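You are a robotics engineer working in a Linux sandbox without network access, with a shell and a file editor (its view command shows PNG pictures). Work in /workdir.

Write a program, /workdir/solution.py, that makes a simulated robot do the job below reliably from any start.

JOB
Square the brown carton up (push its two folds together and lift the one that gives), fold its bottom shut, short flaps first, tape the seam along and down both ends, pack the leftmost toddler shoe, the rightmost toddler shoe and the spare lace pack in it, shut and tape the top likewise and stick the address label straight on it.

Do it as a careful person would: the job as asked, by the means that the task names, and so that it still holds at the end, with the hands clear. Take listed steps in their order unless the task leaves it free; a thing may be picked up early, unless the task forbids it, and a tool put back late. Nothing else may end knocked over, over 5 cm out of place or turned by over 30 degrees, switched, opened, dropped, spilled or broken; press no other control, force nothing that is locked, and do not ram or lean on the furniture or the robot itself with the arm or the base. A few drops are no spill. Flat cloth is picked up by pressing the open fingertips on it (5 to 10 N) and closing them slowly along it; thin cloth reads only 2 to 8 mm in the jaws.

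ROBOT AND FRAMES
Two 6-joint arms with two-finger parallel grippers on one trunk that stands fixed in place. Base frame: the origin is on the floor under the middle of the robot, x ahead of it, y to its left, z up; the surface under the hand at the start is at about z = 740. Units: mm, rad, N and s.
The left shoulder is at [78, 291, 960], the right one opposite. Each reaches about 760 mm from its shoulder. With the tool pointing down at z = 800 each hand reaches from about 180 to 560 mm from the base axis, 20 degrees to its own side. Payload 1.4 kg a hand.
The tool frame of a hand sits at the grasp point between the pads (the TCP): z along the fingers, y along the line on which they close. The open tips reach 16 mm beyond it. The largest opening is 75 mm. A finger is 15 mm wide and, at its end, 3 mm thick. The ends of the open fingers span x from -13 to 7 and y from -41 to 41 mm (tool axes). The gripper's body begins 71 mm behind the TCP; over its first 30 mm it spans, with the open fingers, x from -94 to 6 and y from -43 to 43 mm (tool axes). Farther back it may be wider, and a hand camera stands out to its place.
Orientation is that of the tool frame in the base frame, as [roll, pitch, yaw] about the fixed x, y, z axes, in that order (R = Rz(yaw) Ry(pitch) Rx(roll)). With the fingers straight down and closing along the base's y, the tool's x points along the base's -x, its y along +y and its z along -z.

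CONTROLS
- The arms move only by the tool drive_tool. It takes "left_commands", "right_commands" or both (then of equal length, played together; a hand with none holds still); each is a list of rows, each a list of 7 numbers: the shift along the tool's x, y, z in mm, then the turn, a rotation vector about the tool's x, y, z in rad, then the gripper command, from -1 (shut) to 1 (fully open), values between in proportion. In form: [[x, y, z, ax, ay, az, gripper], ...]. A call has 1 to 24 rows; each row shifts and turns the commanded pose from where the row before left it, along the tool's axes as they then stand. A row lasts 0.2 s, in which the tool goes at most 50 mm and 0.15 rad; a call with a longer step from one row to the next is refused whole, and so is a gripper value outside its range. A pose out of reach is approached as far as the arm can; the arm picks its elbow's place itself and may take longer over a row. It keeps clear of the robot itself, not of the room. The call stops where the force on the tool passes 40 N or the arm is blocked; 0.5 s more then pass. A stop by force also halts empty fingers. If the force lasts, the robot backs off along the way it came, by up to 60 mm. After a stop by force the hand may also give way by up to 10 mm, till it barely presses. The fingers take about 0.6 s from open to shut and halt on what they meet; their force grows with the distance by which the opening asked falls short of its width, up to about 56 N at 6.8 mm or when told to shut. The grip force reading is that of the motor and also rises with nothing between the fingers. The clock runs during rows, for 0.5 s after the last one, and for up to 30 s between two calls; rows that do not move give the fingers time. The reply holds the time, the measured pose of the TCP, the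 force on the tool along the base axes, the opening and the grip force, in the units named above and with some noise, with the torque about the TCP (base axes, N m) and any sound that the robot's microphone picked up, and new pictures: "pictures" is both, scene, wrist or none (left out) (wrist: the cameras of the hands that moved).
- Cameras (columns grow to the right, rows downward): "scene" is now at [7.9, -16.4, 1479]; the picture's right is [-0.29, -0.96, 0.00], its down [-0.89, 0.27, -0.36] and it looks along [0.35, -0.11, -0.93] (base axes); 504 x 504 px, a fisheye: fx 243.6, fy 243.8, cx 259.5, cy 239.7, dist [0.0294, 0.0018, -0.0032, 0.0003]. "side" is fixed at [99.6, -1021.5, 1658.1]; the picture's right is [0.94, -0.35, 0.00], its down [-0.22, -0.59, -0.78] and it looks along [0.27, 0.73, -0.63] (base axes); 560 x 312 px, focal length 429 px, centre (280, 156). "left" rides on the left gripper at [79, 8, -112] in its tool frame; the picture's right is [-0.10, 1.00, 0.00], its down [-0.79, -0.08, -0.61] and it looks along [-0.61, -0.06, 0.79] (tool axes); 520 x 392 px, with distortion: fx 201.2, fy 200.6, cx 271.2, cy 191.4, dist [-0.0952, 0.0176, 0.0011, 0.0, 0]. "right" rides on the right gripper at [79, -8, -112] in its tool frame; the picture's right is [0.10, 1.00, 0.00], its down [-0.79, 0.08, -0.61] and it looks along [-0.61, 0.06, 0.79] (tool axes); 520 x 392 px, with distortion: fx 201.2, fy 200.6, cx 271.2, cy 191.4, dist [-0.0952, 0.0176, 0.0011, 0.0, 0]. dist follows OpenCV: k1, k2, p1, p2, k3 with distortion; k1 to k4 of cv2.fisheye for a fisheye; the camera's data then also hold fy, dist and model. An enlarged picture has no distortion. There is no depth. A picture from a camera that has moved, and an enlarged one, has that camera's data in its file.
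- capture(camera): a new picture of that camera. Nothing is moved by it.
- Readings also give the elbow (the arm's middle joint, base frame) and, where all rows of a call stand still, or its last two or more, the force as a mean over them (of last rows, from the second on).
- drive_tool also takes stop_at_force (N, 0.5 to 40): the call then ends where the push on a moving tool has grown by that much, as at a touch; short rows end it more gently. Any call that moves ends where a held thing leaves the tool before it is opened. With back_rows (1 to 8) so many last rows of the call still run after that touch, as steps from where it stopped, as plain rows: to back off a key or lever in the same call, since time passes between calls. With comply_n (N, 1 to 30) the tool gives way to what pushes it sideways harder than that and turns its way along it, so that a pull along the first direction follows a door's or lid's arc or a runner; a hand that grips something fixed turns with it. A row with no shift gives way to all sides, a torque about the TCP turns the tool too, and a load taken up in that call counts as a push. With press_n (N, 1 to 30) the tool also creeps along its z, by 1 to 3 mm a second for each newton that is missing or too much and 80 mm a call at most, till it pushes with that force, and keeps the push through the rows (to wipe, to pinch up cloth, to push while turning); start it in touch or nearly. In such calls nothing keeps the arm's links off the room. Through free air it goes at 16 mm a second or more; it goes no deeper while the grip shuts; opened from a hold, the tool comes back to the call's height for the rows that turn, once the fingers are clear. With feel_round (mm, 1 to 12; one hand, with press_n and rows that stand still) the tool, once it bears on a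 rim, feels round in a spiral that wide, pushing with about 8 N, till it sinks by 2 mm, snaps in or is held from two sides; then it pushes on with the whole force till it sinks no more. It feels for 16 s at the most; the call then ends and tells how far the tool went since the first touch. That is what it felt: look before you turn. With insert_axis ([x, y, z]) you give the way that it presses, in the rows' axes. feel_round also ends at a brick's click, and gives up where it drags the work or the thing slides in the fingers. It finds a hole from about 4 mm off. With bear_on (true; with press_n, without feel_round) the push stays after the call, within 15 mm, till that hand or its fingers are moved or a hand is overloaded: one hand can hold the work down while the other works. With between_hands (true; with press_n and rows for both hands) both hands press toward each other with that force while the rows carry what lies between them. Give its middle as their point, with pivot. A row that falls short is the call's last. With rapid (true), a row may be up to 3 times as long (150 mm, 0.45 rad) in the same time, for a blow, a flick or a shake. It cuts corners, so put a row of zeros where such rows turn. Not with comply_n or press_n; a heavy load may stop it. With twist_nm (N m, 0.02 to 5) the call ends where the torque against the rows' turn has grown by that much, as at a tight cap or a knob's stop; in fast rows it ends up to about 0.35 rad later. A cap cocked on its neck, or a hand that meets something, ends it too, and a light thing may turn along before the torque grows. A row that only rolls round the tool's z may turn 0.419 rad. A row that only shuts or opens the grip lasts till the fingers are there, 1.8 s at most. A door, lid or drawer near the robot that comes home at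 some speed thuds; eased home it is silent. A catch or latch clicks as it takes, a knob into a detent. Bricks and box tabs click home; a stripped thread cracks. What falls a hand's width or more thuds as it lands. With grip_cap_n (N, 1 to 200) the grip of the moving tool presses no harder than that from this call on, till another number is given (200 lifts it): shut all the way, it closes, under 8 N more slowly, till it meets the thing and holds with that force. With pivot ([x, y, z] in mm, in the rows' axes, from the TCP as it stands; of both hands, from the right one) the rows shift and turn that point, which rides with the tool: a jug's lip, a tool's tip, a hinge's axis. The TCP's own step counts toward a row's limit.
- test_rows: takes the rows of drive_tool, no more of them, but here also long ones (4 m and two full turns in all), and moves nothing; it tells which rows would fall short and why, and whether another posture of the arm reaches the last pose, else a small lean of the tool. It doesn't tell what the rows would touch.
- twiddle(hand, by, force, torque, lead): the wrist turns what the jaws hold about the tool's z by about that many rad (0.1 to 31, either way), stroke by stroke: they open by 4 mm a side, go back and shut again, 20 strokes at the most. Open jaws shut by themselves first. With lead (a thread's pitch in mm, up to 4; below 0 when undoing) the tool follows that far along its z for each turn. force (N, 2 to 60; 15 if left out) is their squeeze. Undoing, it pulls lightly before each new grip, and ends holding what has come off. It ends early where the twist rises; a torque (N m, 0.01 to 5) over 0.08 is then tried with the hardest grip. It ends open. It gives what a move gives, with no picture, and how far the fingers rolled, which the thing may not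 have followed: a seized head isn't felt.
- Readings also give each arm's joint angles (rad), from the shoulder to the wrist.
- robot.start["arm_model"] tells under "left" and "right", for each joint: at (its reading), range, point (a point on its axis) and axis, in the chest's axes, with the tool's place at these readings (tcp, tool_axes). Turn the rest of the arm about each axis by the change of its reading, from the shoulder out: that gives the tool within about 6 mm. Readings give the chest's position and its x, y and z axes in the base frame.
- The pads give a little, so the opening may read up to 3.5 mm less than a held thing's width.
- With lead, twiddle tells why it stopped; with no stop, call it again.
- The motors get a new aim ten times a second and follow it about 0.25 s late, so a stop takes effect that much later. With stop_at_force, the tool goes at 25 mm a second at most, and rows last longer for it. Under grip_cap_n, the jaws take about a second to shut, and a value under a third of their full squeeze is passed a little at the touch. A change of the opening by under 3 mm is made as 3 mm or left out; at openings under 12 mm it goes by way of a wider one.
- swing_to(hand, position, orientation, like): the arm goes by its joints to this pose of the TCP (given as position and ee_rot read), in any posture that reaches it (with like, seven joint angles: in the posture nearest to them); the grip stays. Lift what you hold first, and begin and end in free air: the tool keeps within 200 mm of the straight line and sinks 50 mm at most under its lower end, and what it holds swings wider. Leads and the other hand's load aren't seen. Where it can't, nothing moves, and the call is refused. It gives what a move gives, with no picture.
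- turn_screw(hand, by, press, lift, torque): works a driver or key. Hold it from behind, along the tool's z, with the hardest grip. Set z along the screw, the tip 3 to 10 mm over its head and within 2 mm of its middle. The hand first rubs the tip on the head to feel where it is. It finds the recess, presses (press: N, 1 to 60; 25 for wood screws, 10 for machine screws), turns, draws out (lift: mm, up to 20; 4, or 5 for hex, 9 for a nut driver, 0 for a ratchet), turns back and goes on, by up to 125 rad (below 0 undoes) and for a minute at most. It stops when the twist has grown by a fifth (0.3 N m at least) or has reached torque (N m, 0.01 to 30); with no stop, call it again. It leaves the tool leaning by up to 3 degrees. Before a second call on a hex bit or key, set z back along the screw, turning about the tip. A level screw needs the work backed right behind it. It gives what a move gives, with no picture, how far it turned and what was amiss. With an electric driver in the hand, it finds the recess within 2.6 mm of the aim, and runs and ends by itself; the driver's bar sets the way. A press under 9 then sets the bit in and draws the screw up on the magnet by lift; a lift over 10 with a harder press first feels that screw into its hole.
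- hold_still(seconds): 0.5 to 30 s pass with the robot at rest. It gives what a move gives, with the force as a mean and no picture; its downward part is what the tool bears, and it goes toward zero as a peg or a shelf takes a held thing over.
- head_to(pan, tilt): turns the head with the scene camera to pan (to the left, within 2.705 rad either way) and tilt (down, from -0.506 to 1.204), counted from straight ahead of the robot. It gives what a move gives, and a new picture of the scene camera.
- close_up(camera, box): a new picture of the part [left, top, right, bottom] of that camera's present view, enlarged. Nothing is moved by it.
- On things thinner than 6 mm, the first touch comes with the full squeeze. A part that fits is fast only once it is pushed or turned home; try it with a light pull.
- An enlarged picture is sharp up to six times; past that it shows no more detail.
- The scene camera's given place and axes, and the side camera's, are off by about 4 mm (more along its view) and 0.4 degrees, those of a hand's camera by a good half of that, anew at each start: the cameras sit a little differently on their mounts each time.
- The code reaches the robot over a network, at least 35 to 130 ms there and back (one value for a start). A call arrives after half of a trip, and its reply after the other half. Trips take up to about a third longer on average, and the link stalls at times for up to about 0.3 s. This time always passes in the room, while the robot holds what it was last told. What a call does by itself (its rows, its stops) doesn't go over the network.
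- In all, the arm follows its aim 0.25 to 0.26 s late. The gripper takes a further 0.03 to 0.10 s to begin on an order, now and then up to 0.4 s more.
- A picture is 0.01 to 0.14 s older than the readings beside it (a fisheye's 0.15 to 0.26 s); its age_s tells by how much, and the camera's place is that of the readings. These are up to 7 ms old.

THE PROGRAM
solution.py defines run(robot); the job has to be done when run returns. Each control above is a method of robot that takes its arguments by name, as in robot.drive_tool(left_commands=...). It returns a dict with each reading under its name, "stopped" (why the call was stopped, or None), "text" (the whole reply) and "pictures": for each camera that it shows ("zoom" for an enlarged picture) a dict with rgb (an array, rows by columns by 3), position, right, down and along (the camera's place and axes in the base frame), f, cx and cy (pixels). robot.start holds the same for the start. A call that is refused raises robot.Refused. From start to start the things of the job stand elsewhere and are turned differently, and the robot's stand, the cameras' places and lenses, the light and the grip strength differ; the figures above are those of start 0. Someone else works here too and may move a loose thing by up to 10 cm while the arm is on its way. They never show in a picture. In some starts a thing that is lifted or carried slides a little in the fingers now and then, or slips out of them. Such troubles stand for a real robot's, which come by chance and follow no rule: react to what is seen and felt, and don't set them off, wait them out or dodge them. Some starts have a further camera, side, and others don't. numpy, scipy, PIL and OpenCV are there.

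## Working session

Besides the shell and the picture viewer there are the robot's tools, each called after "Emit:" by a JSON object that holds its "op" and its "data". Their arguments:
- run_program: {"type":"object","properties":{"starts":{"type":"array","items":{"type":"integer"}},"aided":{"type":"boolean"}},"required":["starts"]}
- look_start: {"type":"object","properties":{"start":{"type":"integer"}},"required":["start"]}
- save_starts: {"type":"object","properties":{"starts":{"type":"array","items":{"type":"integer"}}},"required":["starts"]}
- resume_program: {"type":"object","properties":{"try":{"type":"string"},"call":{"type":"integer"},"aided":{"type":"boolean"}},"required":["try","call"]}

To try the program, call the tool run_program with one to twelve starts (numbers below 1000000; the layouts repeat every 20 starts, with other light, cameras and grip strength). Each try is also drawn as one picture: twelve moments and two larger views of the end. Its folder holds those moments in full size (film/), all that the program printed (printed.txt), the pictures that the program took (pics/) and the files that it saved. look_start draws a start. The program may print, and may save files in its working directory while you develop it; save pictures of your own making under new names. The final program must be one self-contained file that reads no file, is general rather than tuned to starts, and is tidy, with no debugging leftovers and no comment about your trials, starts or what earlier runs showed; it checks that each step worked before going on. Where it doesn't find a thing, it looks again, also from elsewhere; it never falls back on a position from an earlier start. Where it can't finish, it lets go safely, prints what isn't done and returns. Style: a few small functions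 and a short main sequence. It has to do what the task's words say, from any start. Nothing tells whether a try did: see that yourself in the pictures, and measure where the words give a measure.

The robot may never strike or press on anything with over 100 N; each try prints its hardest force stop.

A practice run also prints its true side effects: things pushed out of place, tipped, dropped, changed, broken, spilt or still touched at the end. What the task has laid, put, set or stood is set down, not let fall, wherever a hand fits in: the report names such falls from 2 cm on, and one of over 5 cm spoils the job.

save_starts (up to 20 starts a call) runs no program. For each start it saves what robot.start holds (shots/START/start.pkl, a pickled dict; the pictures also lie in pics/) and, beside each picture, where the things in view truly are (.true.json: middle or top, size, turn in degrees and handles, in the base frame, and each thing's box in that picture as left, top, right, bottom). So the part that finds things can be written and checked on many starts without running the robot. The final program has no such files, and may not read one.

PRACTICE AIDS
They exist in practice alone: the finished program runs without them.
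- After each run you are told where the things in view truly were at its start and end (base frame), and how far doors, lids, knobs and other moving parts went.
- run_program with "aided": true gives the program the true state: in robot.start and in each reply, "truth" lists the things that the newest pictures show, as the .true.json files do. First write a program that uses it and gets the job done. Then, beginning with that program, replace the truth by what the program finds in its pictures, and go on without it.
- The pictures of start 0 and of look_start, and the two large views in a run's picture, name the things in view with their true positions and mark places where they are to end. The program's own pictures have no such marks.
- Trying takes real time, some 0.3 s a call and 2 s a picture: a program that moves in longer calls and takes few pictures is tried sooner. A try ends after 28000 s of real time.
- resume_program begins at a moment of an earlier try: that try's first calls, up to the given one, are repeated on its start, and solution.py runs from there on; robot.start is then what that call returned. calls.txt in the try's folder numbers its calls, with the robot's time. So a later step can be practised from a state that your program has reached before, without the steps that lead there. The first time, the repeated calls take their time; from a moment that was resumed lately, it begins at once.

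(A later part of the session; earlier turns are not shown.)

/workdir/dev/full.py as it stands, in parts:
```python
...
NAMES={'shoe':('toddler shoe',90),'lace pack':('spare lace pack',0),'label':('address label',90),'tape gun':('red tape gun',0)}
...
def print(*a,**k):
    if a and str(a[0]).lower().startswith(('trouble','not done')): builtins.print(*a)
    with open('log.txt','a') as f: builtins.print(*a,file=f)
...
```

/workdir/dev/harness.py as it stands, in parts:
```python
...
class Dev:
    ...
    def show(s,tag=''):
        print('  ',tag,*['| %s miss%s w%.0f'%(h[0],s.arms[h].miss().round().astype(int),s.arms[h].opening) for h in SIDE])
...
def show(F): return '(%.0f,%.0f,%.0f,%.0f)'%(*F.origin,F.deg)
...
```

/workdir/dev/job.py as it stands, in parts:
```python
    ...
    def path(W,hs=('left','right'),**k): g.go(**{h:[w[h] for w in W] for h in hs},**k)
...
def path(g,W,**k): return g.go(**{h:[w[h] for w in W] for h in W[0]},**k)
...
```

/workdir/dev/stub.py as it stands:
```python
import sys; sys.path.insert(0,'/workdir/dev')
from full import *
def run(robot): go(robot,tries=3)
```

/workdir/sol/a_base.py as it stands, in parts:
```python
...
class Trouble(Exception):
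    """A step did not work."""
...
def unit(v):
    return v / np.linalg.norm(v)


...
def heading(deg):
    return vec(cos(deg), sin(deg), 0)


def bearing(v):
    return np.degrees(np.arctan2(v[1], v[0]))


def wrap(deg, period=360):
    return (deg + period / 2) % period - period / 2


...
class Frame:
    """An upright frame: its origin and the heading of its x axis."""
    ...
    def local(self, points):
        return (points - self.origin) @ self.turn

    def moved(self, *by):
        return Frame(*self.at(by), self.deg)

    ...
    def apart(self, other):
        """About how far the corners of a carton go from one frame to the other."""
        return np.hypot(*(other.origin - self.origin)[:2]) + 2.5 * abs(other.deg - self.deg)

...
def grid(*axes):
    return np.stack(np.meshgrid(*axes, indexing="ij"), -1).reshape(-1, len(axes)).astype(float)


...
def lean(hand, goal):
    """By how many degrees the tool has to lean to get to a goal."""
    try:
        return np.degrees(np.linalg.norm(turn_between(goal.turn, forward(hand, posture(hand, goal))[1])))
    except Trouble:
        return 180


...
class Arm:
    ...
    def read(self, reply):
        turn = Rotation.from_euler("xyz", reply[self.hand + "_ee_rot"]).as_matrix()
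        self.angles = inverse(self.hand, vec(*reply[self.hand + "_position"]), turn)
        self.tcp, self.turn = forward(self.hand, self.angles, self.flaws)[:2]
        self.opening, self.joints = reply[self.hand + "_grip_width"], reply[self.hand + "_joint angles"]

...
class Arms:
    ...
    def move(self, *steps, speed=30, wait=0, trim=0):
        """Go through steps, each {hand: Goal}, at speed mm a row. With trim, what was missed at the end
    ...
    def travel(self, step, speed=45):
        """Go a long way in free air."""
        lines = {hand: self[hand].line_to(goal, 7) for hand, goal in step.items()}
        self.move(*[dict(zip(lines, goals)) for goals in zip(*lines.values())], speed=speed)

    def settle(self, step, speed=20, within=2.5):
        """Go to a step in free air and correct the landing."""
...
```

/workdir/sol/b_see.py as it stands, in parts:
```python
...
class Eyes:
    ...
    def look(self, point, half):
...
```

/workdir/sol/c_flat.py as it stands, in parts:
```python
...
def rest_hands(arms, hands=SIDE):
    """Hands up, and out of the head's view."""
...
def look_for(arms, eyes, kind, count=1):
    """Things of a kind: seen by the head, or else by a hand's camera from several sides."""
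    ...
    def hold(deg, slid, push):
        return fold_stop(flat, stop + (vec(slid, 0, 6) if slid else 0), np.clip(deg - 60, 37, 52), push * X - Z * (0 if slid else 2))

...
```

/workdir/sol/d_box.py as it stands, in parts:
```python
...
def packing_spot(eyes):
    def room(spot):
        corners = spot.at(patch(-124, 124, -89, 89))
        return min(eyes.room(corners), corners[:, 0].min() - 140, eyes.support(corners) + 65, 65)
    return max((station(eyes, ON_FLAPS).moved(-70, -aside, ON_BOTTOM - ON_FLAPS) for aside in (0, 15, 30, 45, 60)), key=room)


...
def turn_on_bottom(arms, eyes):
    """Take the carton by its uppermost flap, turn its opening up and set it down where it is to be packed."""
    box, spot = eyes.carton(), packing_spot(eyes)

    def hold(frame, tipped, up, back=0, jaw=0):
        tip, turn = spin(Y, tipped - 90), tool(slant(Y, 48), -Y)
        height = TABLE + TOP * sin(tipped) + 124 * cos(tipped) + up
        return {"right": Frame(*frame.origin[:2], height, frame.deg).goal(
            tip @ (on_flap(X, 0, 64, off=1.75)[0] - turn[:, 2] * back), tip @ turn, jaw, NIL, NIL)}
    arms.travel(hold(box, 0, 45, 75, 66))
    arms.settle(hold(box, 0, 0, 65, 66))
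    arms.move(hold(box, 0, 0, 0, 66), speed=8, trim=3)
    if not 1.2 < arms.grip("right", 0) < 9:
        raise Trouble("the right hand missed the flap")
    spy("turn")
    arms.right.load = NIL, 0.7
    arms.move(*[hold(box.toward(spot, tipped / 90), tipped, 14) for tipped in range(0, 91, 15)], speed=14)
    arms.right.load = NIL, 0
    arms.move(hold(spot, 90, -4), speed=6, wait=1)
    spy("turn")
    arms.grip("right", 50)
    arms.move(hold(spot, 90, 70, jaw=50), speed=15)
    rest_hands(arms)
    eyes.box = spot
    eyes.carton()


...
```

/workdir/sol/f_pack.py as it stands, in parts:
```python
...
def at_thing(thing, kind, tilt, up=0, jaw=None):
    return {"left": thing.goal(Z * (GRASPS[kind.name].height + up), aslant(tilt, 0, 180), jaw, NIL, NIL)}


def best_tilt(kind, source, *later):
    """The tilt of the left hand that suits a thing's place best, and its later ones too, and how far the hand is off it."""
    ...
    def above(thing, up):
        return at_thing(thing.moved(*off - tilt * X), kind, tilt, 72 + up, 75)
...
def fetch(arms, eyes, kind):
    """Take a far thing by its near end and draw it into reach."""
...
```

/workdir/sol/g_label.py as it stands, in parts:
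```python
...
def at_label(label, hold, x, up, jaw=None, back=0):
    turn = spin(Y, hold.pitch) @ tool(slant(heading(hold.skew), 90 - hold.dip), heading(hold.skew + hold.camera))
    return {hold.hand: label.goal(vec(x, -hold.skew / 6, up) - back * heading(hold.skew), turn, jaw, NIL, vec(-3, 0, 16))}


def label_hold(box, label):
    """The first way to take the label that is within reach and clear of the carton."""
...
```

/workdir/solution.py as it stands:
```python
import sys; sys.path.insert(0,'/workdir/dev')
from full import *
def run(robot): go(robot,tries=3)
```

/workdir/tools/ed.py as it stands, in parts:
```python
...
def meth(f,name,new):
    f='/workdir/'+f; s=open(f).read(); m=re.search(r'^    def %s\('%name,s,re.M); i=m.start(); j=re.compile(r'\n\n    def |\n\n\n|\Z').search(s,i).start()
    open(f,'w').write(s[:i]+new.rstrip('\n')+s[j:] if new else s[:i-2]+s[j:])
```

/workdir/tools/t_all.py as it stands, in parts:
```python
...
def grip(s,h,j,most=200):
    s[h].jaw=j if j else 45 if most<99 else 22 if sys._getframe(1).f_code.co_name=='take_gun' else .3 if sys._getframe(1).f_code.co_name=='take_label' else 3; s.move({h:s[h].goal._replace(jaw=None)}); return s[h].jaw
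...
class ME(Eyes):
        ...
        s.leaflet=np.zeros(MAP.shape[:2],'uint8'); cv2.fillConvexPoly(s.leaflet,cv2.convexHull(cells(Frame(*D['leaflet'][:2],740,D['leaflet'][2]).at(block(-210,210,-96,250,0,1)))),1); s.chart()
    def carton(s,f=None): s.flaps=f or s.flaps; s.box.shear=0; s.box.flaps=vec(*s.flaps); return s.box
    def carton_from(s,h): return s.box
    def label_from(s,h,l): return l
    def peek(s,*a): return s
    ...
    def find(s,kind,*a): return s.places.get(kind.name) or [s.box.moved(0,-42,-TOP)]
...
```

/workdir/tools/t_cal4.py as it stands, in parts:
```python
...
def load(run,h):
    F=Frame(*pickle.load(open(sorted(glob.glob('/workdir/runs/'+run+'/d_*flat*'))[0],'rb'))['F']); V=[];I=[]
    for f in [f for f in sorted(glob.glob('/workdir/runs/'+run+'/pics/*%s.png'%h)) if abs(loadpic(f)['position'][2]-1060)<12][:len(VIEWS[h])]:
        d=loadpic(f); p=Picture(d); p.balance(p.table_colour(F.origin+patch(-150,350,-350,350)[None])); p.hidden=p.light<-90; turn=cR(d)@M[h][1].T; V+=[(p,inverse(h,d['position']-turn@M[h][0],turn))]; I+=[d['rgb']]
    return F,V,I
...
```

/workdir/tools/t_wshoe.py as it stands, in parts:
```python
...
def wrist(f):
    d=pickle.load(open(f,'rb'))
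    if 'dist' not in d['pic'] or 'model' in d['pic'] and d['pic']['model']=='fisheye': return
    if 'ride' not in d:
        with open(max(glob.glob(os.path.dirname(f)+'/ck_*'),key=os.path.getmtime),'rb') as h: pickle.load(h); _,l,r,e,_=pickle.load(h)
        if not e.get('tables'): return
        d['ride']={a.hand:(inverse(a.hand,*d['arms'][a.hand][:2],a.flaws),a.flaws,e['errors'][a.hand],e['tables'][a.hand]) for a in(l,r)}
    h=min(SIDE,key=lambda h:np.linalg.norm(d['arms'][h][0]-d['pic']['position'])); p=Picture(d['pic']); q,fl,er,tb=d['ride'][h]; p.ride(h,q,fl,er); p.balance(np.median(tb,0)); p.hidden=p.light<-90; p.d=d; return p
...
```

View /workdir/v/a.png

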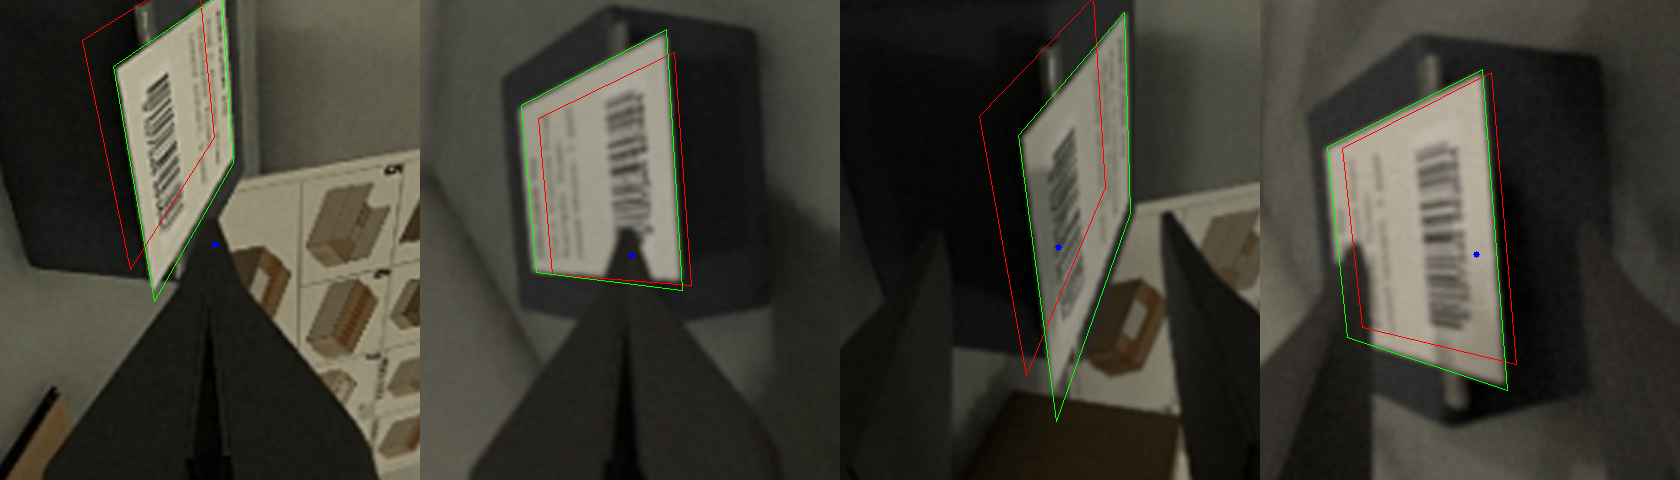

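```bash
cd /workdir && cat > /tmp/x.py <<'E'
import pickle,glob
for g in ('100_start146/d_59[2-9]*','100_start146/d_65[5-9]*','100_start140/d_57[7-9]*','100_start140/d_580*','100_start113/d_61[7-9]*','099*/d_04[0-9]_[lr][ei]*','098*/d_04*_[lr][ei]*'):
    print(g,[(f[-16:-9],*[round(v[2],2) for v in pickle.load(open(f,'rb'))['arms'].values() if v[2]<5]) for f in sorted(glob.glob('runs/'+g))])
print([round(v[2],2) for f in sorted(glob.glob('runs/100*/d_1[0-6]*spy*')) for v in pickle.load(open(f,'rb'))['arms'].values() if v[2]<2])
E
python3 /tmp/x.py; cat runs/099_start126/solution.py
```

```text
100_start146/d_59[2-9]* [('6/d_592', 0.0), ('46/d_59', 0.0), ('46/d_59', 0.0)]
100_start146/d_65[5-9]* [('6/d_655', 0.0), ('46/d_65', 0.0), ('46/d_65', 0.0)]
100_start140/d_57[7-9]* [('0/d_577', 0.3), ('40/d_57', 0.3)]
100_start140/d_580* [('40/d_58', 0.3)]
100_start113/d_61[7-9]* [('3/d_617', 0.3), ('13/d_61', 0.3)]
099*/d_04[0-9]_[lr][ei]* [('0/d_042',), ('0/d_048', 0.3), ('1/d_046', 0.3), ('6/d_040',), ('6/d_047', 0.3), ('/d_041_',), ('/d_049_', 0.3)]
098*/d_04*_[lr][ei]* [('6/d_044', 2.7), ('8/d_045', 0.3), ('/d_041_', 0.4), ('/d_042_', 0.3)]
[0.0, 0.0, 0.0, 0.0, 0.0, 0.0, 0.0, 0.0, 0.0, 0.0, 0.0, 0.0, 0.0, 0.0]
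import sys; sys.path.insert(0,'/workdir/dev')
from full import *
import builtins
def run(robot):
    d=go1(robot,0); arms,eyes=d.arms,d.eyes; eyes.places[SHOE.name]=eyes.places[PACK.name]=[]; eyes.chart()
    box=station(eyes,ON_BOTTOM); calibrate(arms,eyes,label_hold(box,eyes.places[LABEL.name][0].moved(0,0,77)).hand)
    hold=take_label(arms,eyes,box); top=box.moved(0,-41,TOP)
    arms.travel(at_label(top, hold, 0, 135), 20); arms.settle(at_label(top, hold, 0, 105), speed=10); d.spy(hold.hand)
    for cam in('side',):
        r=d.zoom(cam,top.origin+80*Z,50); d.keep('spy')
        builtins.print(hold,[(top.local(vec(*x['centre'])).round(),round(wrap(x['yaw']+90-top.deg,180)),x['tilt'],x['foot_top_z']) for x in r['truth'] if x['name']=='address label'])
```

```bash
cd /workdir && cat > /tmp/x.py <<'E'
import sys; sys.argv=['x','all']; exec(open('/workdir/tools/t_all.py').read().split("want=range")[0])
for k in range(20):
    e=ME(k); box=packing_spot(e); p=e.places[PACK.name][0]; s=e.places[SHOE.name]
    print(k,show(p),'d%d'%np.hypot(*(p.origin-SHOULDER['left'])[:2]),'src',[round(lean('left',at_thing(p,PACK,t)['left'])) for t in(-22,-10,4,14,25,40)],'dst',[round(lean('left',at_thing(box.moved(72,0,FLOOR+42),PACK,t)['left'])) for t in(4,25,40)],[round(lean('left',at_thing(box.moved(72,0,FLOOR+150),PACK,t)['left'])) for t in(25,)],[show(x) for x in s],show(e.corner),show(box))
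E
python3 /tmp/x.py
```

```text
0 (656,110,740,-42) d625 src [52, 41, 28, 19, 9, 1] dst [18, 0, 0] [5] ['(511,138,740,-33)', '(458,65,740,-39)'] (422,355,740,-36) (357,-108,794,-48)
1 (519,246,740,-28) d462 src [14, 3, 2, 2, 1, 0] dst [26, 5, 0] [12] ['(593,121,740,-30)', '(548,36,740,-52)'] (477,339,740,-32) (383,-128,794,-48)
2 (412,104,740,46) d402 src [12, 1, 0, 0, 0, 0] dst [33, 13, 0] [19] ['(526,-23,740,-50)', '(455,-77,740,-56)'] (487,211,740,-51) (338,-196,794,-58)
3 (434,261,740,-31) d376 src [0, 0, 0, 0, 0, 0] dst [26, 5, 0] [12] ['(570,231,740,-38)', '(501,129,740,-23)'] (470,404,740,-32) (383,-128,794,-48)
4 (563,138,740,-80) d528 src [16, 10, 2, 0, 0, 0] dst [26, 5, 0] [12] ['(625,13,740,-52)', '(551,-38,740,-58)'] (603,260,740,-54) (372,-138,794,-48)
5 (561,63,740,-48) d554 src [35, 24, 11, 2, 0, 0] dst [33, 13, 0] [19] ['(539,-40,740,-46)', '(471,-98,740,-52)'] (548,190,740,-49) (338,-196,794,-58)
6 (477,171,740,-96) d436 src [0, 0, 7, 13, 19, 26] dst [29, 8, 0] [15] ['(585,53,740,-45)', '(472,11,740,-28)'] (485,279,740,-41) (354,-165,794,-51)
7 (679,78,740,-40) d657 src [61, 50, 36, 27, 17, 3] dst [26, 5, 0] [12] ['(590,62,740,-42)', '(527,-2,740,-48)'] (534,289,740,-44) (383,-128,794,-48)
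8 (454,-3,740,-85) d497 src [15, 6, 0, 0, 0, 0] dst [31, 10, 0] [17] ['(606,-82,740,-56)', '(529,-128,740,-62)'] (595,148,740,-58) (350,-178,794,-55)
9 (580,84,740,48) d563 src [20, 15, 10, 6, 3, 0] dst [29, 8, 0] [14] ['(691,-25,740,-60)', '(583,-84,740,-83)'] (659,214,740,-56) (366,-156,794,-51)
10 (444,300,740,54) d384 src [14, 3, 0, 0, 0, 0] dst [8, 0, 0] [0] ['(574,270,740,-22)', '(498,157,740,-36)'] (455,441,740,-34) (375,-36,794,-44)
11 (526,75,740,49) d517 src [10, 3, 0, 0, 0, 0] dst [29, 8, 0] [15] ['(616,-38,740,-54)', '(541,-87,740,-60)'] (601,194,740,-56) (354,-165,794,-51)
12 (623,146,740,-81) d583 src [27, 21, 15, 11, 6, 2] dst [26, 5, 0] [12] ['(754,61,740,-64)', '(647,-16,740,-57)'] (703,301,740,-58) (383,-128,794,-48)
13 (221,252,740,59) d168 src [0, 0, 7, 12, 15, 18] dst [18, 0, 0] [4] ['(363,347,740,-23)', '(344,223,740,-3)'] (212,438,740,-6) (368,-98,794,-48)
14 (309,202,740,-87) d267 src [0, 0, 0, 0, 0, 0] dst [16, 0, 0] [3] ['(419,314,740,7)', '(484,159,740,-14)'] (290,415,740,-11) (402,-59,794,-41)
15 (460,154,740,-67) d425 src [0, 0, 0, 0, 0, 0] dst [21, 0, 0] [7] ['(592,221,740,-56)', '(578,85,740,-47)'] (586,366,740,-46) (396,-91,794,-45)
16 (369,140,740,39) d347 src [0, 0, 0, 0, 0, 0] dst [9, 0, 0] [0] ['(535,156,740,-44)', '(468,67,740,-38)'] (415,315,740,-40) (343,-69,794,-44)
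17 (382,179,740,-106) d343 src [0, 0, 0, 0, 0, 0] dst [26, 5, 0] [12] ['(548,229,740,-10)', '(527,142,740,-16)'] (371,393,740,-13) (383,-128,794,-48)
18 (360,388,740,86) d312 src [33, 24, 13, 4, 0, 0] dst [8, 0, 0] [0] ['(492,310,740,-16)', '(450,218,740,-14)'] (271,477,740,-8) (375,-36,794,-44)
19 (371,143,740,-107) d348 src [0, 0, 0, 0, 0, 0] dst [21, 0, 0] [7] ['(498,277,740,-16)', '(561,121,740,-23)'] (383,393,740,-14) (396,-91,794,-45)
```

```bash
cd /workdir && cat > /tmp/x.py <<'E'
import sys; sys.argv=['x','all']; exec(open('/workdir/tools/t_all.py').read().split("want=range")[0])
for k in (2,6,9,10,11,13,16,17,18,19):
    e=ME(k); box=packing_spot(e); p=e.places[PACK.name][0]; p=Frame(*p.origin,p.deg+180)
    print(k,show(p),'src',[round(lean('left',at_thing(p,PACK,t)['left'])) for t in(-22,-10,4,14,25,32,40)],'above',[round(lean('left',at_thing(p.moved(-t,0,0),PACK,t,72)['left'])) for t in(14,25,32,40)],[round(lean('left',at_thing(p.moved(-t,0,0),PACK,t,222)['left'])) for t in(14,25,32,40)])
E
python3 /tmp/x.py; grep -v '^#' runs/100_start113/log.txt | grep -v 'stops so far: [0-9]*$' | sed -n '/== 13pack/,/== 14pack/p' | cut -c1-260
```

```text
2 (412,104,740,226) src [0, 0, 0, 5, 14, 19, 25] above [12, 26, 34, 44] [12, 26, 34, 44]
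6 (477,171,740,84) src [26, 19, 10, 3, 0, 0, 1] above [0, 0, 1, 5] [7, 10, 13, 17]
9 (580,84,740,228) src [0, 2, 5, 9, 13, 16, 19] above [13, 20, 27, 35] [25, 30, 34, 40]
10 (444,300,740,234) src [0, 2, 7, 11, 19, 24, 30] above [16, 29, 37, 47] [16, 29, 37, 47]
11 (526,75,740,229) src [0, 0, 0, 3, 11, 15, 20] above [9, 22, 30, 39] [17, 25, 31, 39]
13 (221,252,740,239) src [24, 21, 11, 5, 1, 6, 12] above [0, 6, 12, 19] [3, 11, 16, 24]
16 (369,140,740,219) src [0, 0, 0, 0, 5, 9, 13] above [2, 9, 17, 27] [3, 11, 19, 29]
17 (382,179,740,74) src [0, 0, 0, 0, 0, 0, 0] above [0, 0, 0, 3] [0, 2, 5, 9]
18 (360,388,740,266) src [0, 6, 18, 27, 37, 43, 49] above [32, 46, 55, 65] [32, 46, 55, 65]
19 (371,143,740,73) src [0, 0, 0, 0, 0, 0, 2] above [0, 0, 2, 7] [0, 4, 7, 12]
== 13pack: call 360 t669
   box (399,-16,792,-47) th88 rb90
   ! 363 left hand out of reach, approached as far as the arm can: row 9 (row 9: the arm would meet the robot's body; short by 3.0 mm and 0.0 rad)
   l lace pack err [ 4. -1.  0.] 
   ! 365 left hand out of reach, approached as far as the arm can: row 2 (row 2: the arm would meet the robot's body; short by 8.0 mm and 0.017 rad)
Trouble: the left hand missed the lace pack
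    > (399,-16,792,-47) th88 bb90 fb90 lb90 rb90
   ! 371 left hand out of reach, approached as far as the arm can: row 10 (row 10: joint 4 at its end (1 is at the shoulder); short by 8.0 mm and 0.035 rad)
   l lace pack err [ 5. -1.  0.] 
   ! 381 stops so far: 1, the hardest at 40 N stopped in row 8 (left hand): the force on the tool passed its limit at 40 N (the readings are from after the sto
Trouble: stopped in row 8 (left hand): the force on the tool passed its limit at 40 N (the readings are from after the stop); the commanded pose is now the measured one
    > (399,-16,792,-47) th88 bb90 fb90 lb90 rb90
   ! 383 stops so far: 1, the hardest at 40 N
   ! 384 stops so far: 1, the hardest at 40 N
   ! 385 stops so far: 1, the hardest at 40 N
   ! 386 stops so far: 1, the hardest at 40 N
   ! 387 stops so far: 1, the hardest at 40 N
   ! 389 stops so far: 1, the hardest at 40 N
   ! 390 stops so far: 1, the hardest at 40 N
   ! 391 stops so far: 1, the hardest at 40 N
   ! 392 stops so far: 1, the hardest at 40 N
   ! 394 stops so far: 1, the hardest at 40 N
   ! 395 stops so far: 1, the hardest at 40 N
   l lace pack err [ 6. -1. -1.] 
   ! 397 stops so far: 1, the hardest at 40 N
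   ! 398 stops so far: 1, the hardest at 40 N
   ! 399 stops so far: 1, the hardest at 40 N
   ! 400 stops so far: 1, the hardest at 40 N
   ! 401 stops so far: 1, the hardest at 40 N
   ! 402 stops so far: 1, the hardest at 40 N
   ! 403 stops so far: 1, the hardest at 40 N
   ! 404 stops so far: 1, the hardest at 40 N
   ! 405 stops so far: 1, the hardest at 40 N
   ! 406 stops so far: 1, the hardest at 40 N
   ! 407 stops so far: 1, the hardest at 40 N
   ! 408 stops so far: 1, the hardest at 40 N
    in box [(35, 29, -13, 0), (42, -37, -13, 0), (73, 4, -3, 42)]
== 14pack: call 409 t757
```

```bash
cd /workdir && tools/e <<'E'
meth(B,'label_from','''
    def thing_from(self, hand, kind, thing):
        """A thing's frame as a hand that is close to it sees it."""
        def looks(p):
            return cv2.morphologyEx(np.float32(kind.looks(p) * ~p.hidden), cv2.MORPH_CLOSE, np.ones((13, 13)))
        picture, place = self.peek(hand, thing.origin), vec(*thing.origin, thing.deg)
        for _ in range(2):
            place[2] = TABLE
            place, match = picture.fit(looks, lambda *at: [Frame(*at).at(p) for p in kind.shape], place, vec(12, 12, 4, 4), trust=12)
        place[2] = TABLE + np.clip((place[2] - TABLE) / 2, 0, 8 * (hand == "left"))
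        seen(kind.name, picture, Frame(*place), 1, match)
        if match < 0.5:
            raise Trouble(f"the {kind.name} isn't where it was")
        return Frame(*place)

    def label_from(self, hand, label):
        """The frame of the label on its feeder as a hand that is close to it sees it."""
        picture, place = self.peek(hand, label.origin), vec(*label.origin, label.deg)
        picture.hidden[:] = False
        for _ in range(3):
            place, match = picture.fit(like_bright, lambda *at: [Frame(*at).at(SHEET)], place, vec(8, 8, 8, 2), trust=10)
        print("   label from", label.local(place[:3]).round(), round(place[3] - label.deg, 1), round(match, 2))
        if match < 0.55 or label.apart(Frame(*place)) > 45:
            raise Trouble("the label isn't where it was")
        return Frame(*place)
'''.strip('\n'))
sub(D,"    arms.travel(hold(box, 0, 45, 75, 66))\n","    arms.travel(hold(box, 0, 90, 85, 66))\n")
E
cat > /tmp/x.py <<'E'
import sys; sys.path.insert(0,'/workdir/tools')
from t_wshoe import *
def seen(name,p,F,s,m):
    n,o=NAMES[name]; L=[t for t in p.d['truth'] if t['name']==n]
    if not L: return
    t=min(L,key=lambda t:np.hypot(*F.local(vec(*t['centre']))[:2])); print(vec(*-F.local(vec(*t['centre']))[:2],F.origin[2]-740,wrap(F.deg-t['yaw']-o,180)).round(),'%.2f'%m,end=' | ')
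S.seen=seen
for f in sorted(glob.glob('/workdir/runs/100*/d_*tapegun.pkl')+glob.glob('/workdir/runs/100*/d_*shoe.pkl')+glob.glob('/workdir/runs/100*/d_*lacepack.pkl')):
    if int(f.split('d_')[-1][:3])<50: continue
    p=wrist(f)
    if not p: continue
    K=SHOE if 'shoe' in f else PACK if 'lace' in f else GUN; h='right' if K is GUN else 'left'
    e=Eyes.__new__(Eyes); e.peek=lambda *a:p; n,o=NAMES[K.name]; tcp=p.d['arms'][h][0]
    t=min([t for t in p.d['truth'] if t['name']==n],key=lambda t:np.linalg.norm(tcp-t['centre'])); u=bearing(vec(*t['centre'])-SHOULDER['left'])
    T=Frame(*t['centre'][:2],740,t['yaw'] if K is GUN else u+wrap(t['yaw']+o-u,180)); print(f[23:-4],end=' ')
    for d in((6,-5,3),(30,17,-4),(-50,40,10)):
        try: e.thing_from(h,K,Frame(*T.at((d[0],d[1],0)),T.deg+d[2]))
        except Trouble: pass
    print()
E
time python3 /tmp/x.py
```

```text
lint done
109/d_196_tapegun [ 4. -2.  0.  0.] 0.87 | [ 3. -2.  0.  0.] 0.87 | [ 4. -2.  0.  0.] 0.87 | 
109/d_319_shoe [ 9. -1.  2.  4.] 0.75 | [11. -1.  1.  4.] 0.75 | [10. -1.  2.  4.] 0.75 | 
109/d_322_shoe [ 8.  1.  1. -5.] 0.66 | [ 9.  1.  1. -6.] 0.66 | [-14.  -0.   5.   7.] 0.62 | 
109/d_326_shoe [93. 14.  0.  2.] 0.42 | [94. 15.  0.  0.] 0.42 | [-85.  64.   0.  11.] 0.00 | 
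113/d_209_tapegun [ 6. -8.  0.  1.] 0.87 | [ 6. -8.  0.  1.] 0.87 | [-193.   84.    0.    7.] 0.00 | 
113/d_330_shoe [ 9. -1.  0. -2.] 0.63 | [40. -6.  0.  6.] 0.68 | [79. 77.  0. 20.] 0.02 | 
113/d_346_shoe [ 3. -1.  2.  0.] 0.72 | [31. -6.  0. 11.] 0.70 | [ 4. -1.  2.  1.] 0.72 | 
113/d_364_lacepack [ 2. -1.  4.  1.] 0.89 | [ 2. -1.  4.  1.] 0.89 | [ 2. -1.  3.  1.] 0.89 | 
113/d_380_lacepack [ 2. -1.  5.  1.] 0.90 | [ 2. -1.  5.  1.] 0.90 | [ 2. -1.  5.  1.] 0.90 | 
113/d_396_lacepack [ 2. -1.  5.  1.] 0.90 | [ 2. -1.  5.  1.] 0.90 | [ 2. -1.  5.  1.] 0.90 | 
113/d_512_tapegun [ 5. -9.  0.  1.] 0.88 | [ 5. -9.  0.  1.] 0.88 | [-208.   58.    0.    3.] 0.00 | 
140/d_194_tapegun [-1. -2.  0. -0.] 0.73 | [-2. -2.  0. -0.] 0.73 | [-1. -2.  0. -0.] 0.73 | 
140/d_316_shoe [-2. -4.  5.  0.] 0.82 | [-3. -5.  5.  0.] 0.82 | [-2. -4.  6.  0.] 0.82 | 
140/d_333_shoe [-5.  1.  7.  7.] 0.81 | [-3. -3.  5.  3.] 0.79 | [-4.  0.  7.  7.] 0.81 | 
140/d_352_lacepack [10. -3.  4. -1.] 0.89 | [10. -3.  4. -1.] 0.89 | [10. -3.  4. -1.] 0.89 | 
140/d_480_tapegun [-1. -2.  0. -1.] 0.79 | [-2. -2.  0. -1.] 0.79 | [-139.   -1.    0.   25.] 0.26 | 
146/d_196_tapegun [-6. -1.  0. -1.] 0.57 | [-6. -1.  0. -1.] 0.57 | [-5. -1.  0. -1.] 0.56 | 
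146/d_198_tapegun [-5.  1.  0. -1.] 0.83 | [-6.  1.  0. -1.] 0.83 | [-5.  1.  0. -1.] 0.83 | 
146/d_338_shoe [-7.  1.  5. -1.] 0.77 | [-7.  1.  6. -1.] 0.77 | [-3.  8.  3.  9.] 0.75 | 
146/d_356_shoe [-4.  4.  2.  7.] 0.72 | [-4.  5.  1.  8.] 0.72 | [-4.  6.  2.  9.] 0.73 | 
146/d_374_lacepack [-1. -2.  3.  0.] 0.89 | [-1. -2.  3.  1.] 0.89 | [-1. -2.  3.  1.] 0.89 | 
146/d_495_tapegun [-7. -0.  0. -1.] 0.80 | [-7.  0.  0. -1.] 0.80 | [-7. -0.  0. -1.] 0.80 | 
real	0m3.552s
user	0m3.702s
sys	0m0.052s
```

```bash
cd /workdir && tools/e <<'E'
sub(B,'''        if match < 0.5:
            raise Trouble(f"the {kind.name} isn't where it was")
        return Frame(*place)
''','''        return Frame(*place) if match > 0.5 else None
''')
sub(B,'''"""A thing's frame as a hand that is close to it sees it."""''','''"""A thing's frame as a hand that is close to it sees it, or None."""''')
sub(B,'''def locate(picture, kind, near, within, count=1):
    """The frames of up to so many things of a kind."""
    allowed, found = np.linalg.norm((MAP - near)[..., :2], axis=2) < within, []
''','''def around(point, within):
    return np.linalg.norm((MAP - point)[..., :2], axis=2) < within


def locate(picture, kind, allowed, count):
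    """The frames of up to so many things of a kind."""
    found = []
''')
sub(B,"            allowed &= np.linalg.norm(found[-1].local(MAP)[..., :2] / [110, 45], axis=2) > 1","            allowed = allowed & (np.linalg.norm(thing.local(MAP)[..., :2] / [110, 45], axis=2) > 1)")
meth(B,'find','''    def find(self, kind, near, within, count=1, picture=None):
        """Things of a kind, but for those that are packed. With no picture given, the head looks."""
        allowed = around(near, within)
        if self.box and kind.name in GRASPS:
            allowed &= (abs(self.box.local(MAP)[..., :2]) > [135, 100]).any(2)
        return locate(picture or self.look(near, int(min(45 + within / 5, 125))), kind, allowed, count)
''')
sub(C,'''            found = locate(eyes.peek(hand, arms[hand].tcp * [1, 1, 0] + vec(*100 * heading(swing)[:2], TABLE)), kind, middle, within, count)''',
'''            found = eyes.find(kind, middle, within, count, eyes.peek(hand, arms[hand].tcp + 100 * heading(swing)))''')
sub(B,'''    def carton(self, flaps=None):''','''    def carton(self, flaps=None, least_match=0.66):''')
sub(B,"            if box.match > 0.66:","            if box.match > least_match:")
fn(T,'come_over','''
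def come_over(arms, eyes, hand, kind, above):
    """Bring a hand over the place where a thing was last seen, and make sure of it with the hand's camera."""
    for allowance in (45, 60, 90):
        places = eyes.places[kind.name]
        arms.travel(above(places[0], 150))
        arms.settle(above(places[0], 0), within=4)
        thing = eyes.thing_from(hand, kind, places[0])
        if thing and thing.apart(places[0]) < allowance:
            places[0] = thing
            return thing
        arms.move(above(places[0], 150))
        rest_hands(arms)
        look_for(arms, eyes, kind, len(places))
    raise Trouble(f"the {kind.name} isn't where it was")
''')
sub(P,'''Grasp = namedtuple("Grasp", "height squeeze tilts end")
GRASPS = {SHOE.name: Grasp(30, 25, (28, 36, 44), vec(-40, 0, 12)), PACK.name: Grasp(23, 16, (40, 44, 25, 14, 4), vec(-22, 0, 0))}''',
'''Grasp = namedtuple("Grasp", "height squeeze turns tilts end")
GRASPS = {SHOE.name: Grasp(30, 25, [0], (28, 36, 44, 20, 12), vec(-40, 0, 12)),
          PACK.name: Grasp(23, 16, (0, 180), (40, 44, 32, 25, 14, 4, -10), vec(-22, 0, 0))}''')
fn(P,'best_tilt','''
def best_grasp(kind, source, *later):
    """The turn and the tilt of the left hand that suit a thing's place best, and its later ones too,
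    and by how much the hand can't keep to them."""
    def fault(grasp):
        turn, tilt = grasp
        first, *others = (lean("left", at_thing(place, kind, tilt)["left"]) for place in (source.turned(turn), *later))
        return max(3, first, max(others, default=0) / 3)
    best = min(grid(GRASPS[kind.name].turns, GRASPS[kind.name].tilts), key=fault)
    return *best, fault(best)
''')
sub(A,'''    def toward(self, other, part):''','''    def turned(self, deg):
        return Frame(*self.origin, self.deg + deg)

    def toward(self, other, part):''')
sub(P,'''        if best_tilt(kind, eyes.places[kind.name][0])[1] > 12:
            fetch(arms, eyes, kind)
    tilt = best_tilt(kind, eyes.places[kind.name][0], box.moved(x, y, FLOOR + up), box.moved(x, 0, FLOOR + 150))[0]
''','''        if best_grasp(kind, eyes.places[kind.name][0])[2] > 12:
            fetch(arms, eyes, kind)
    places = eyes.places[kind.name]
    turn, tilt, _ = best_grasp(kind, places[0], box.moved(x, y, FLOOR + up), box.moved(x, 0, FLOOR + 150))
    places[0] = places[0].turned(turn)
''')
sub(G,"PINCH = -41       # between the label's end and the feeder's lip","PINCH = -38       # between the label's end and the feeder's lip\nPAPER, LIP = 0.15, 1.2      # the least that the jaws read on these")
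fn(G,'take_label','''
def take_label(arms, eyes, box):
    """Pinch the label's free end and draw it off the feeder. Tell how to hold it for laying it."""
    label = (eyes.find(LABEL, eyes.places[LABEL.name][0].origin, 140) or [look_for(arms, eyes, LABEL)])[0].moved(0, 0, 75)
    hold = label_hold(box, label)
    print("  ", hold)
    x, low = PINCH - 9 * sin(hold.skew)**2, -8 * sin(hold.dip + hold.pitch)
    arms.travel(at_label(label, hold, x, 130, 0, 48))
    arms.settle(at_label(label, hold, x, 65, back=52))
    label = eyes.label_from(hold.hand, label)
    arms.settle(at_label(label, hold, x, 0, 52, 43))
    for _ in range(5):
        arms.settle(at_label(label, hold, x, low), speed=8)
        spy(hold.hand)
        opening = arms.grip(hold.hand, 0)
        print("   opening", x, opening)
        if PAPER < opening < LIP:
            arms.move(*[at_label(label, hold, x - out, up) for out, up in ((10, 6), (30, 25), (65, 65), (85, 140))], speed=8)
            return hold._replace(skew=hold.skew + hold.dip / 8, dip=0, pitch=38 + abs(hold.skew) / 6)
        arms.grip(hold.hand, 40)
        x += 7 if opening < LIP else -5
    raise Trouble("the fingers don't get hold of the label")
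''')
sub(G,'''    spy(hold.hand)
    spy("label")
    arms.move(*[at_label(top, hold, x, up) for''','''    spy(hold.hand)
    spy("label")
    if arms[hold.hand].opening < PAPER:
        raise Trouble("the label isn't in the hand")
    arms.move(*[at_label(top, hold, x, up) for''')
sub(G,"eyes.find(STUCK, eyes.carton().origin, 90)","eyes.find(STUCK, eyes.carton(least_match=0.5).origin, 90)")
sub(H,"for tries_left in (2, 1, 0):","for tries_left in (3, 2, 1, 0):")
E
grep -n "locate(" sol/*.py; sed -i 's/    def label_from(s,h,l): return l/    def label_from(s,h,l): return l\n    def thing_from(s,h,k,t): return t/' tools/t_all.py; python3 tools/t_all.py 11,12,13,14,20 6 13 9 12 7 0 18
```

```text
lint done
sol/b_see.py:198:def locate(picture, kind, allowed, count):
sol/b_see.py:330:        return locate(picture or self.look(near, int(min(45 + within / 5, 125))), kind, allowed, count)
6/11 lean-r 11@0 | 6/12 lean-l 11@11 | 6/13 lean-l 11@11 | 6/14 lean-l 17@0 | Traceback (most recent call last):
  File "/workdir/tools/t_all.py", line 80, in <module>
    elif i: fn(arms,e,*a)
            ~~^^^^^^^^^^^
  File "/workdir/sol/g_label.py", line 88, in stick_label
    return stuck_label(eyes)
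  File "/workdir/sol/g_label.py", line 93, in stuck_label
    for label in eyes.find(STUCK, eyes.carton(least_match=0.5).origin, 90):
                                  ~~~~~~~~~~~^^^^^^^^^^^^^^^^^
TypeError: ME.carton() got an unexpected keyword argument 'least_match'
```

```bash
cd /workdir && tools/e <<'E'
fn(P,'take','''
def take(arms, eyes, kind, turn, tilt, off=NIL):
    """Grip the leftmost thing of a kind, so far off its middle. Tell the way from it toward the shoulder."""
    def above(thing, up):
        return at_thing(thing.turned(turn).moved(*off - tilt * X), kind, tilt, 72 + up, 75)
    thing = come_over(arms, eyes, "left", kind, above).turned(turn)
    arms.move(at_thing(thing.moved(*off), kind, tilt), speed=10, trim=2)
    if not 30 < arms.grip("left", 0, GRASPS[kind.name].squeeze) < 58:
        raise Trouble(f"the left hand missed the {kind.name}")
    return unit((SHOULDER["left"] - thing.origin) * [1, 1, 0])
''')
sub(P,"take(arms, eyes, kind, 48, GRASPS","take(arms, eyes, kind, 0, 48, GRASPS")
sub(P,'''    places = eyes.places[kind.name]
    turn, tilt, _ = best_grasp(kind, places[0], box.moved(x, y, FLOOR + up), box.moved(x, 0, FLOOR + 150))
    places[0] = places[0].turned(turn)
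    nearer = take(arms, eyes, kind, tilt)
''','''    turn, tilt, _ = best_grasp(kind, eyes.places[kind.name][0], box.moved(x, y, FLOOR + up), box.moved(x, 0, FLOOR + 150))
    nearer = take(arms, eyes, kind, turn, tilt)
''')
E
sed -i 's/def carton(s,f=None): s.flaps/def carton(s,f=None,**k): s.flaps/' tools/t_all.py; python3 tools/t_all.py 11,12,13,14,20 6 13 9 12 7 0 18
```

```text
lint done
6/11 lean-r 11@0 | 6/12 lean-l 11@11 | 6/13 lean-l 11@11 | 6/14 lean-l 17@0 | 6/20 (410,-210,794,-51)('left', -30, -90, 0, 34)       | 
13/11 lean-r 14@0 | 13/14 lean-l 24@5 | 13/20 (430,-180,794,-48)('left', 0, 90, 0, 15)              | 
9/12 fetch lean-l 10@0 | 9/13 lean-l 13@0 | 9/14 lean-l 12@0 | 9/20 (430,-180,794,-48)('right', 60, -90, 36, 10)          lean-r 14@13 | 
12/12 fetch lean-l 23@0 | 12/13 lean-l 8@0 | 12/14 lean-l 13@0 | 12/20 (430,-180,794,-48)('right', 60, -90, 36, 10)             lean-r 14@13 | 
7/12 lean-l 8@11 | 7/13 lean-l 8@11 | 7/20 (430,-180,794,-48)('left', 0, 90, 0, 15)        | 
0/14 l-feeder 7@2 | 0/20 (425,-85,794,-44)('left', -15, -90, 0, 34) | 
18/11 lean-r 13@0 | 18/20 (425,-85,794,-44)('left', 0, 90, 0, 15)                   | 
```

```bash
cd /workdir && cp dev/stub.py solution.py
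```

```text
(no output)
```

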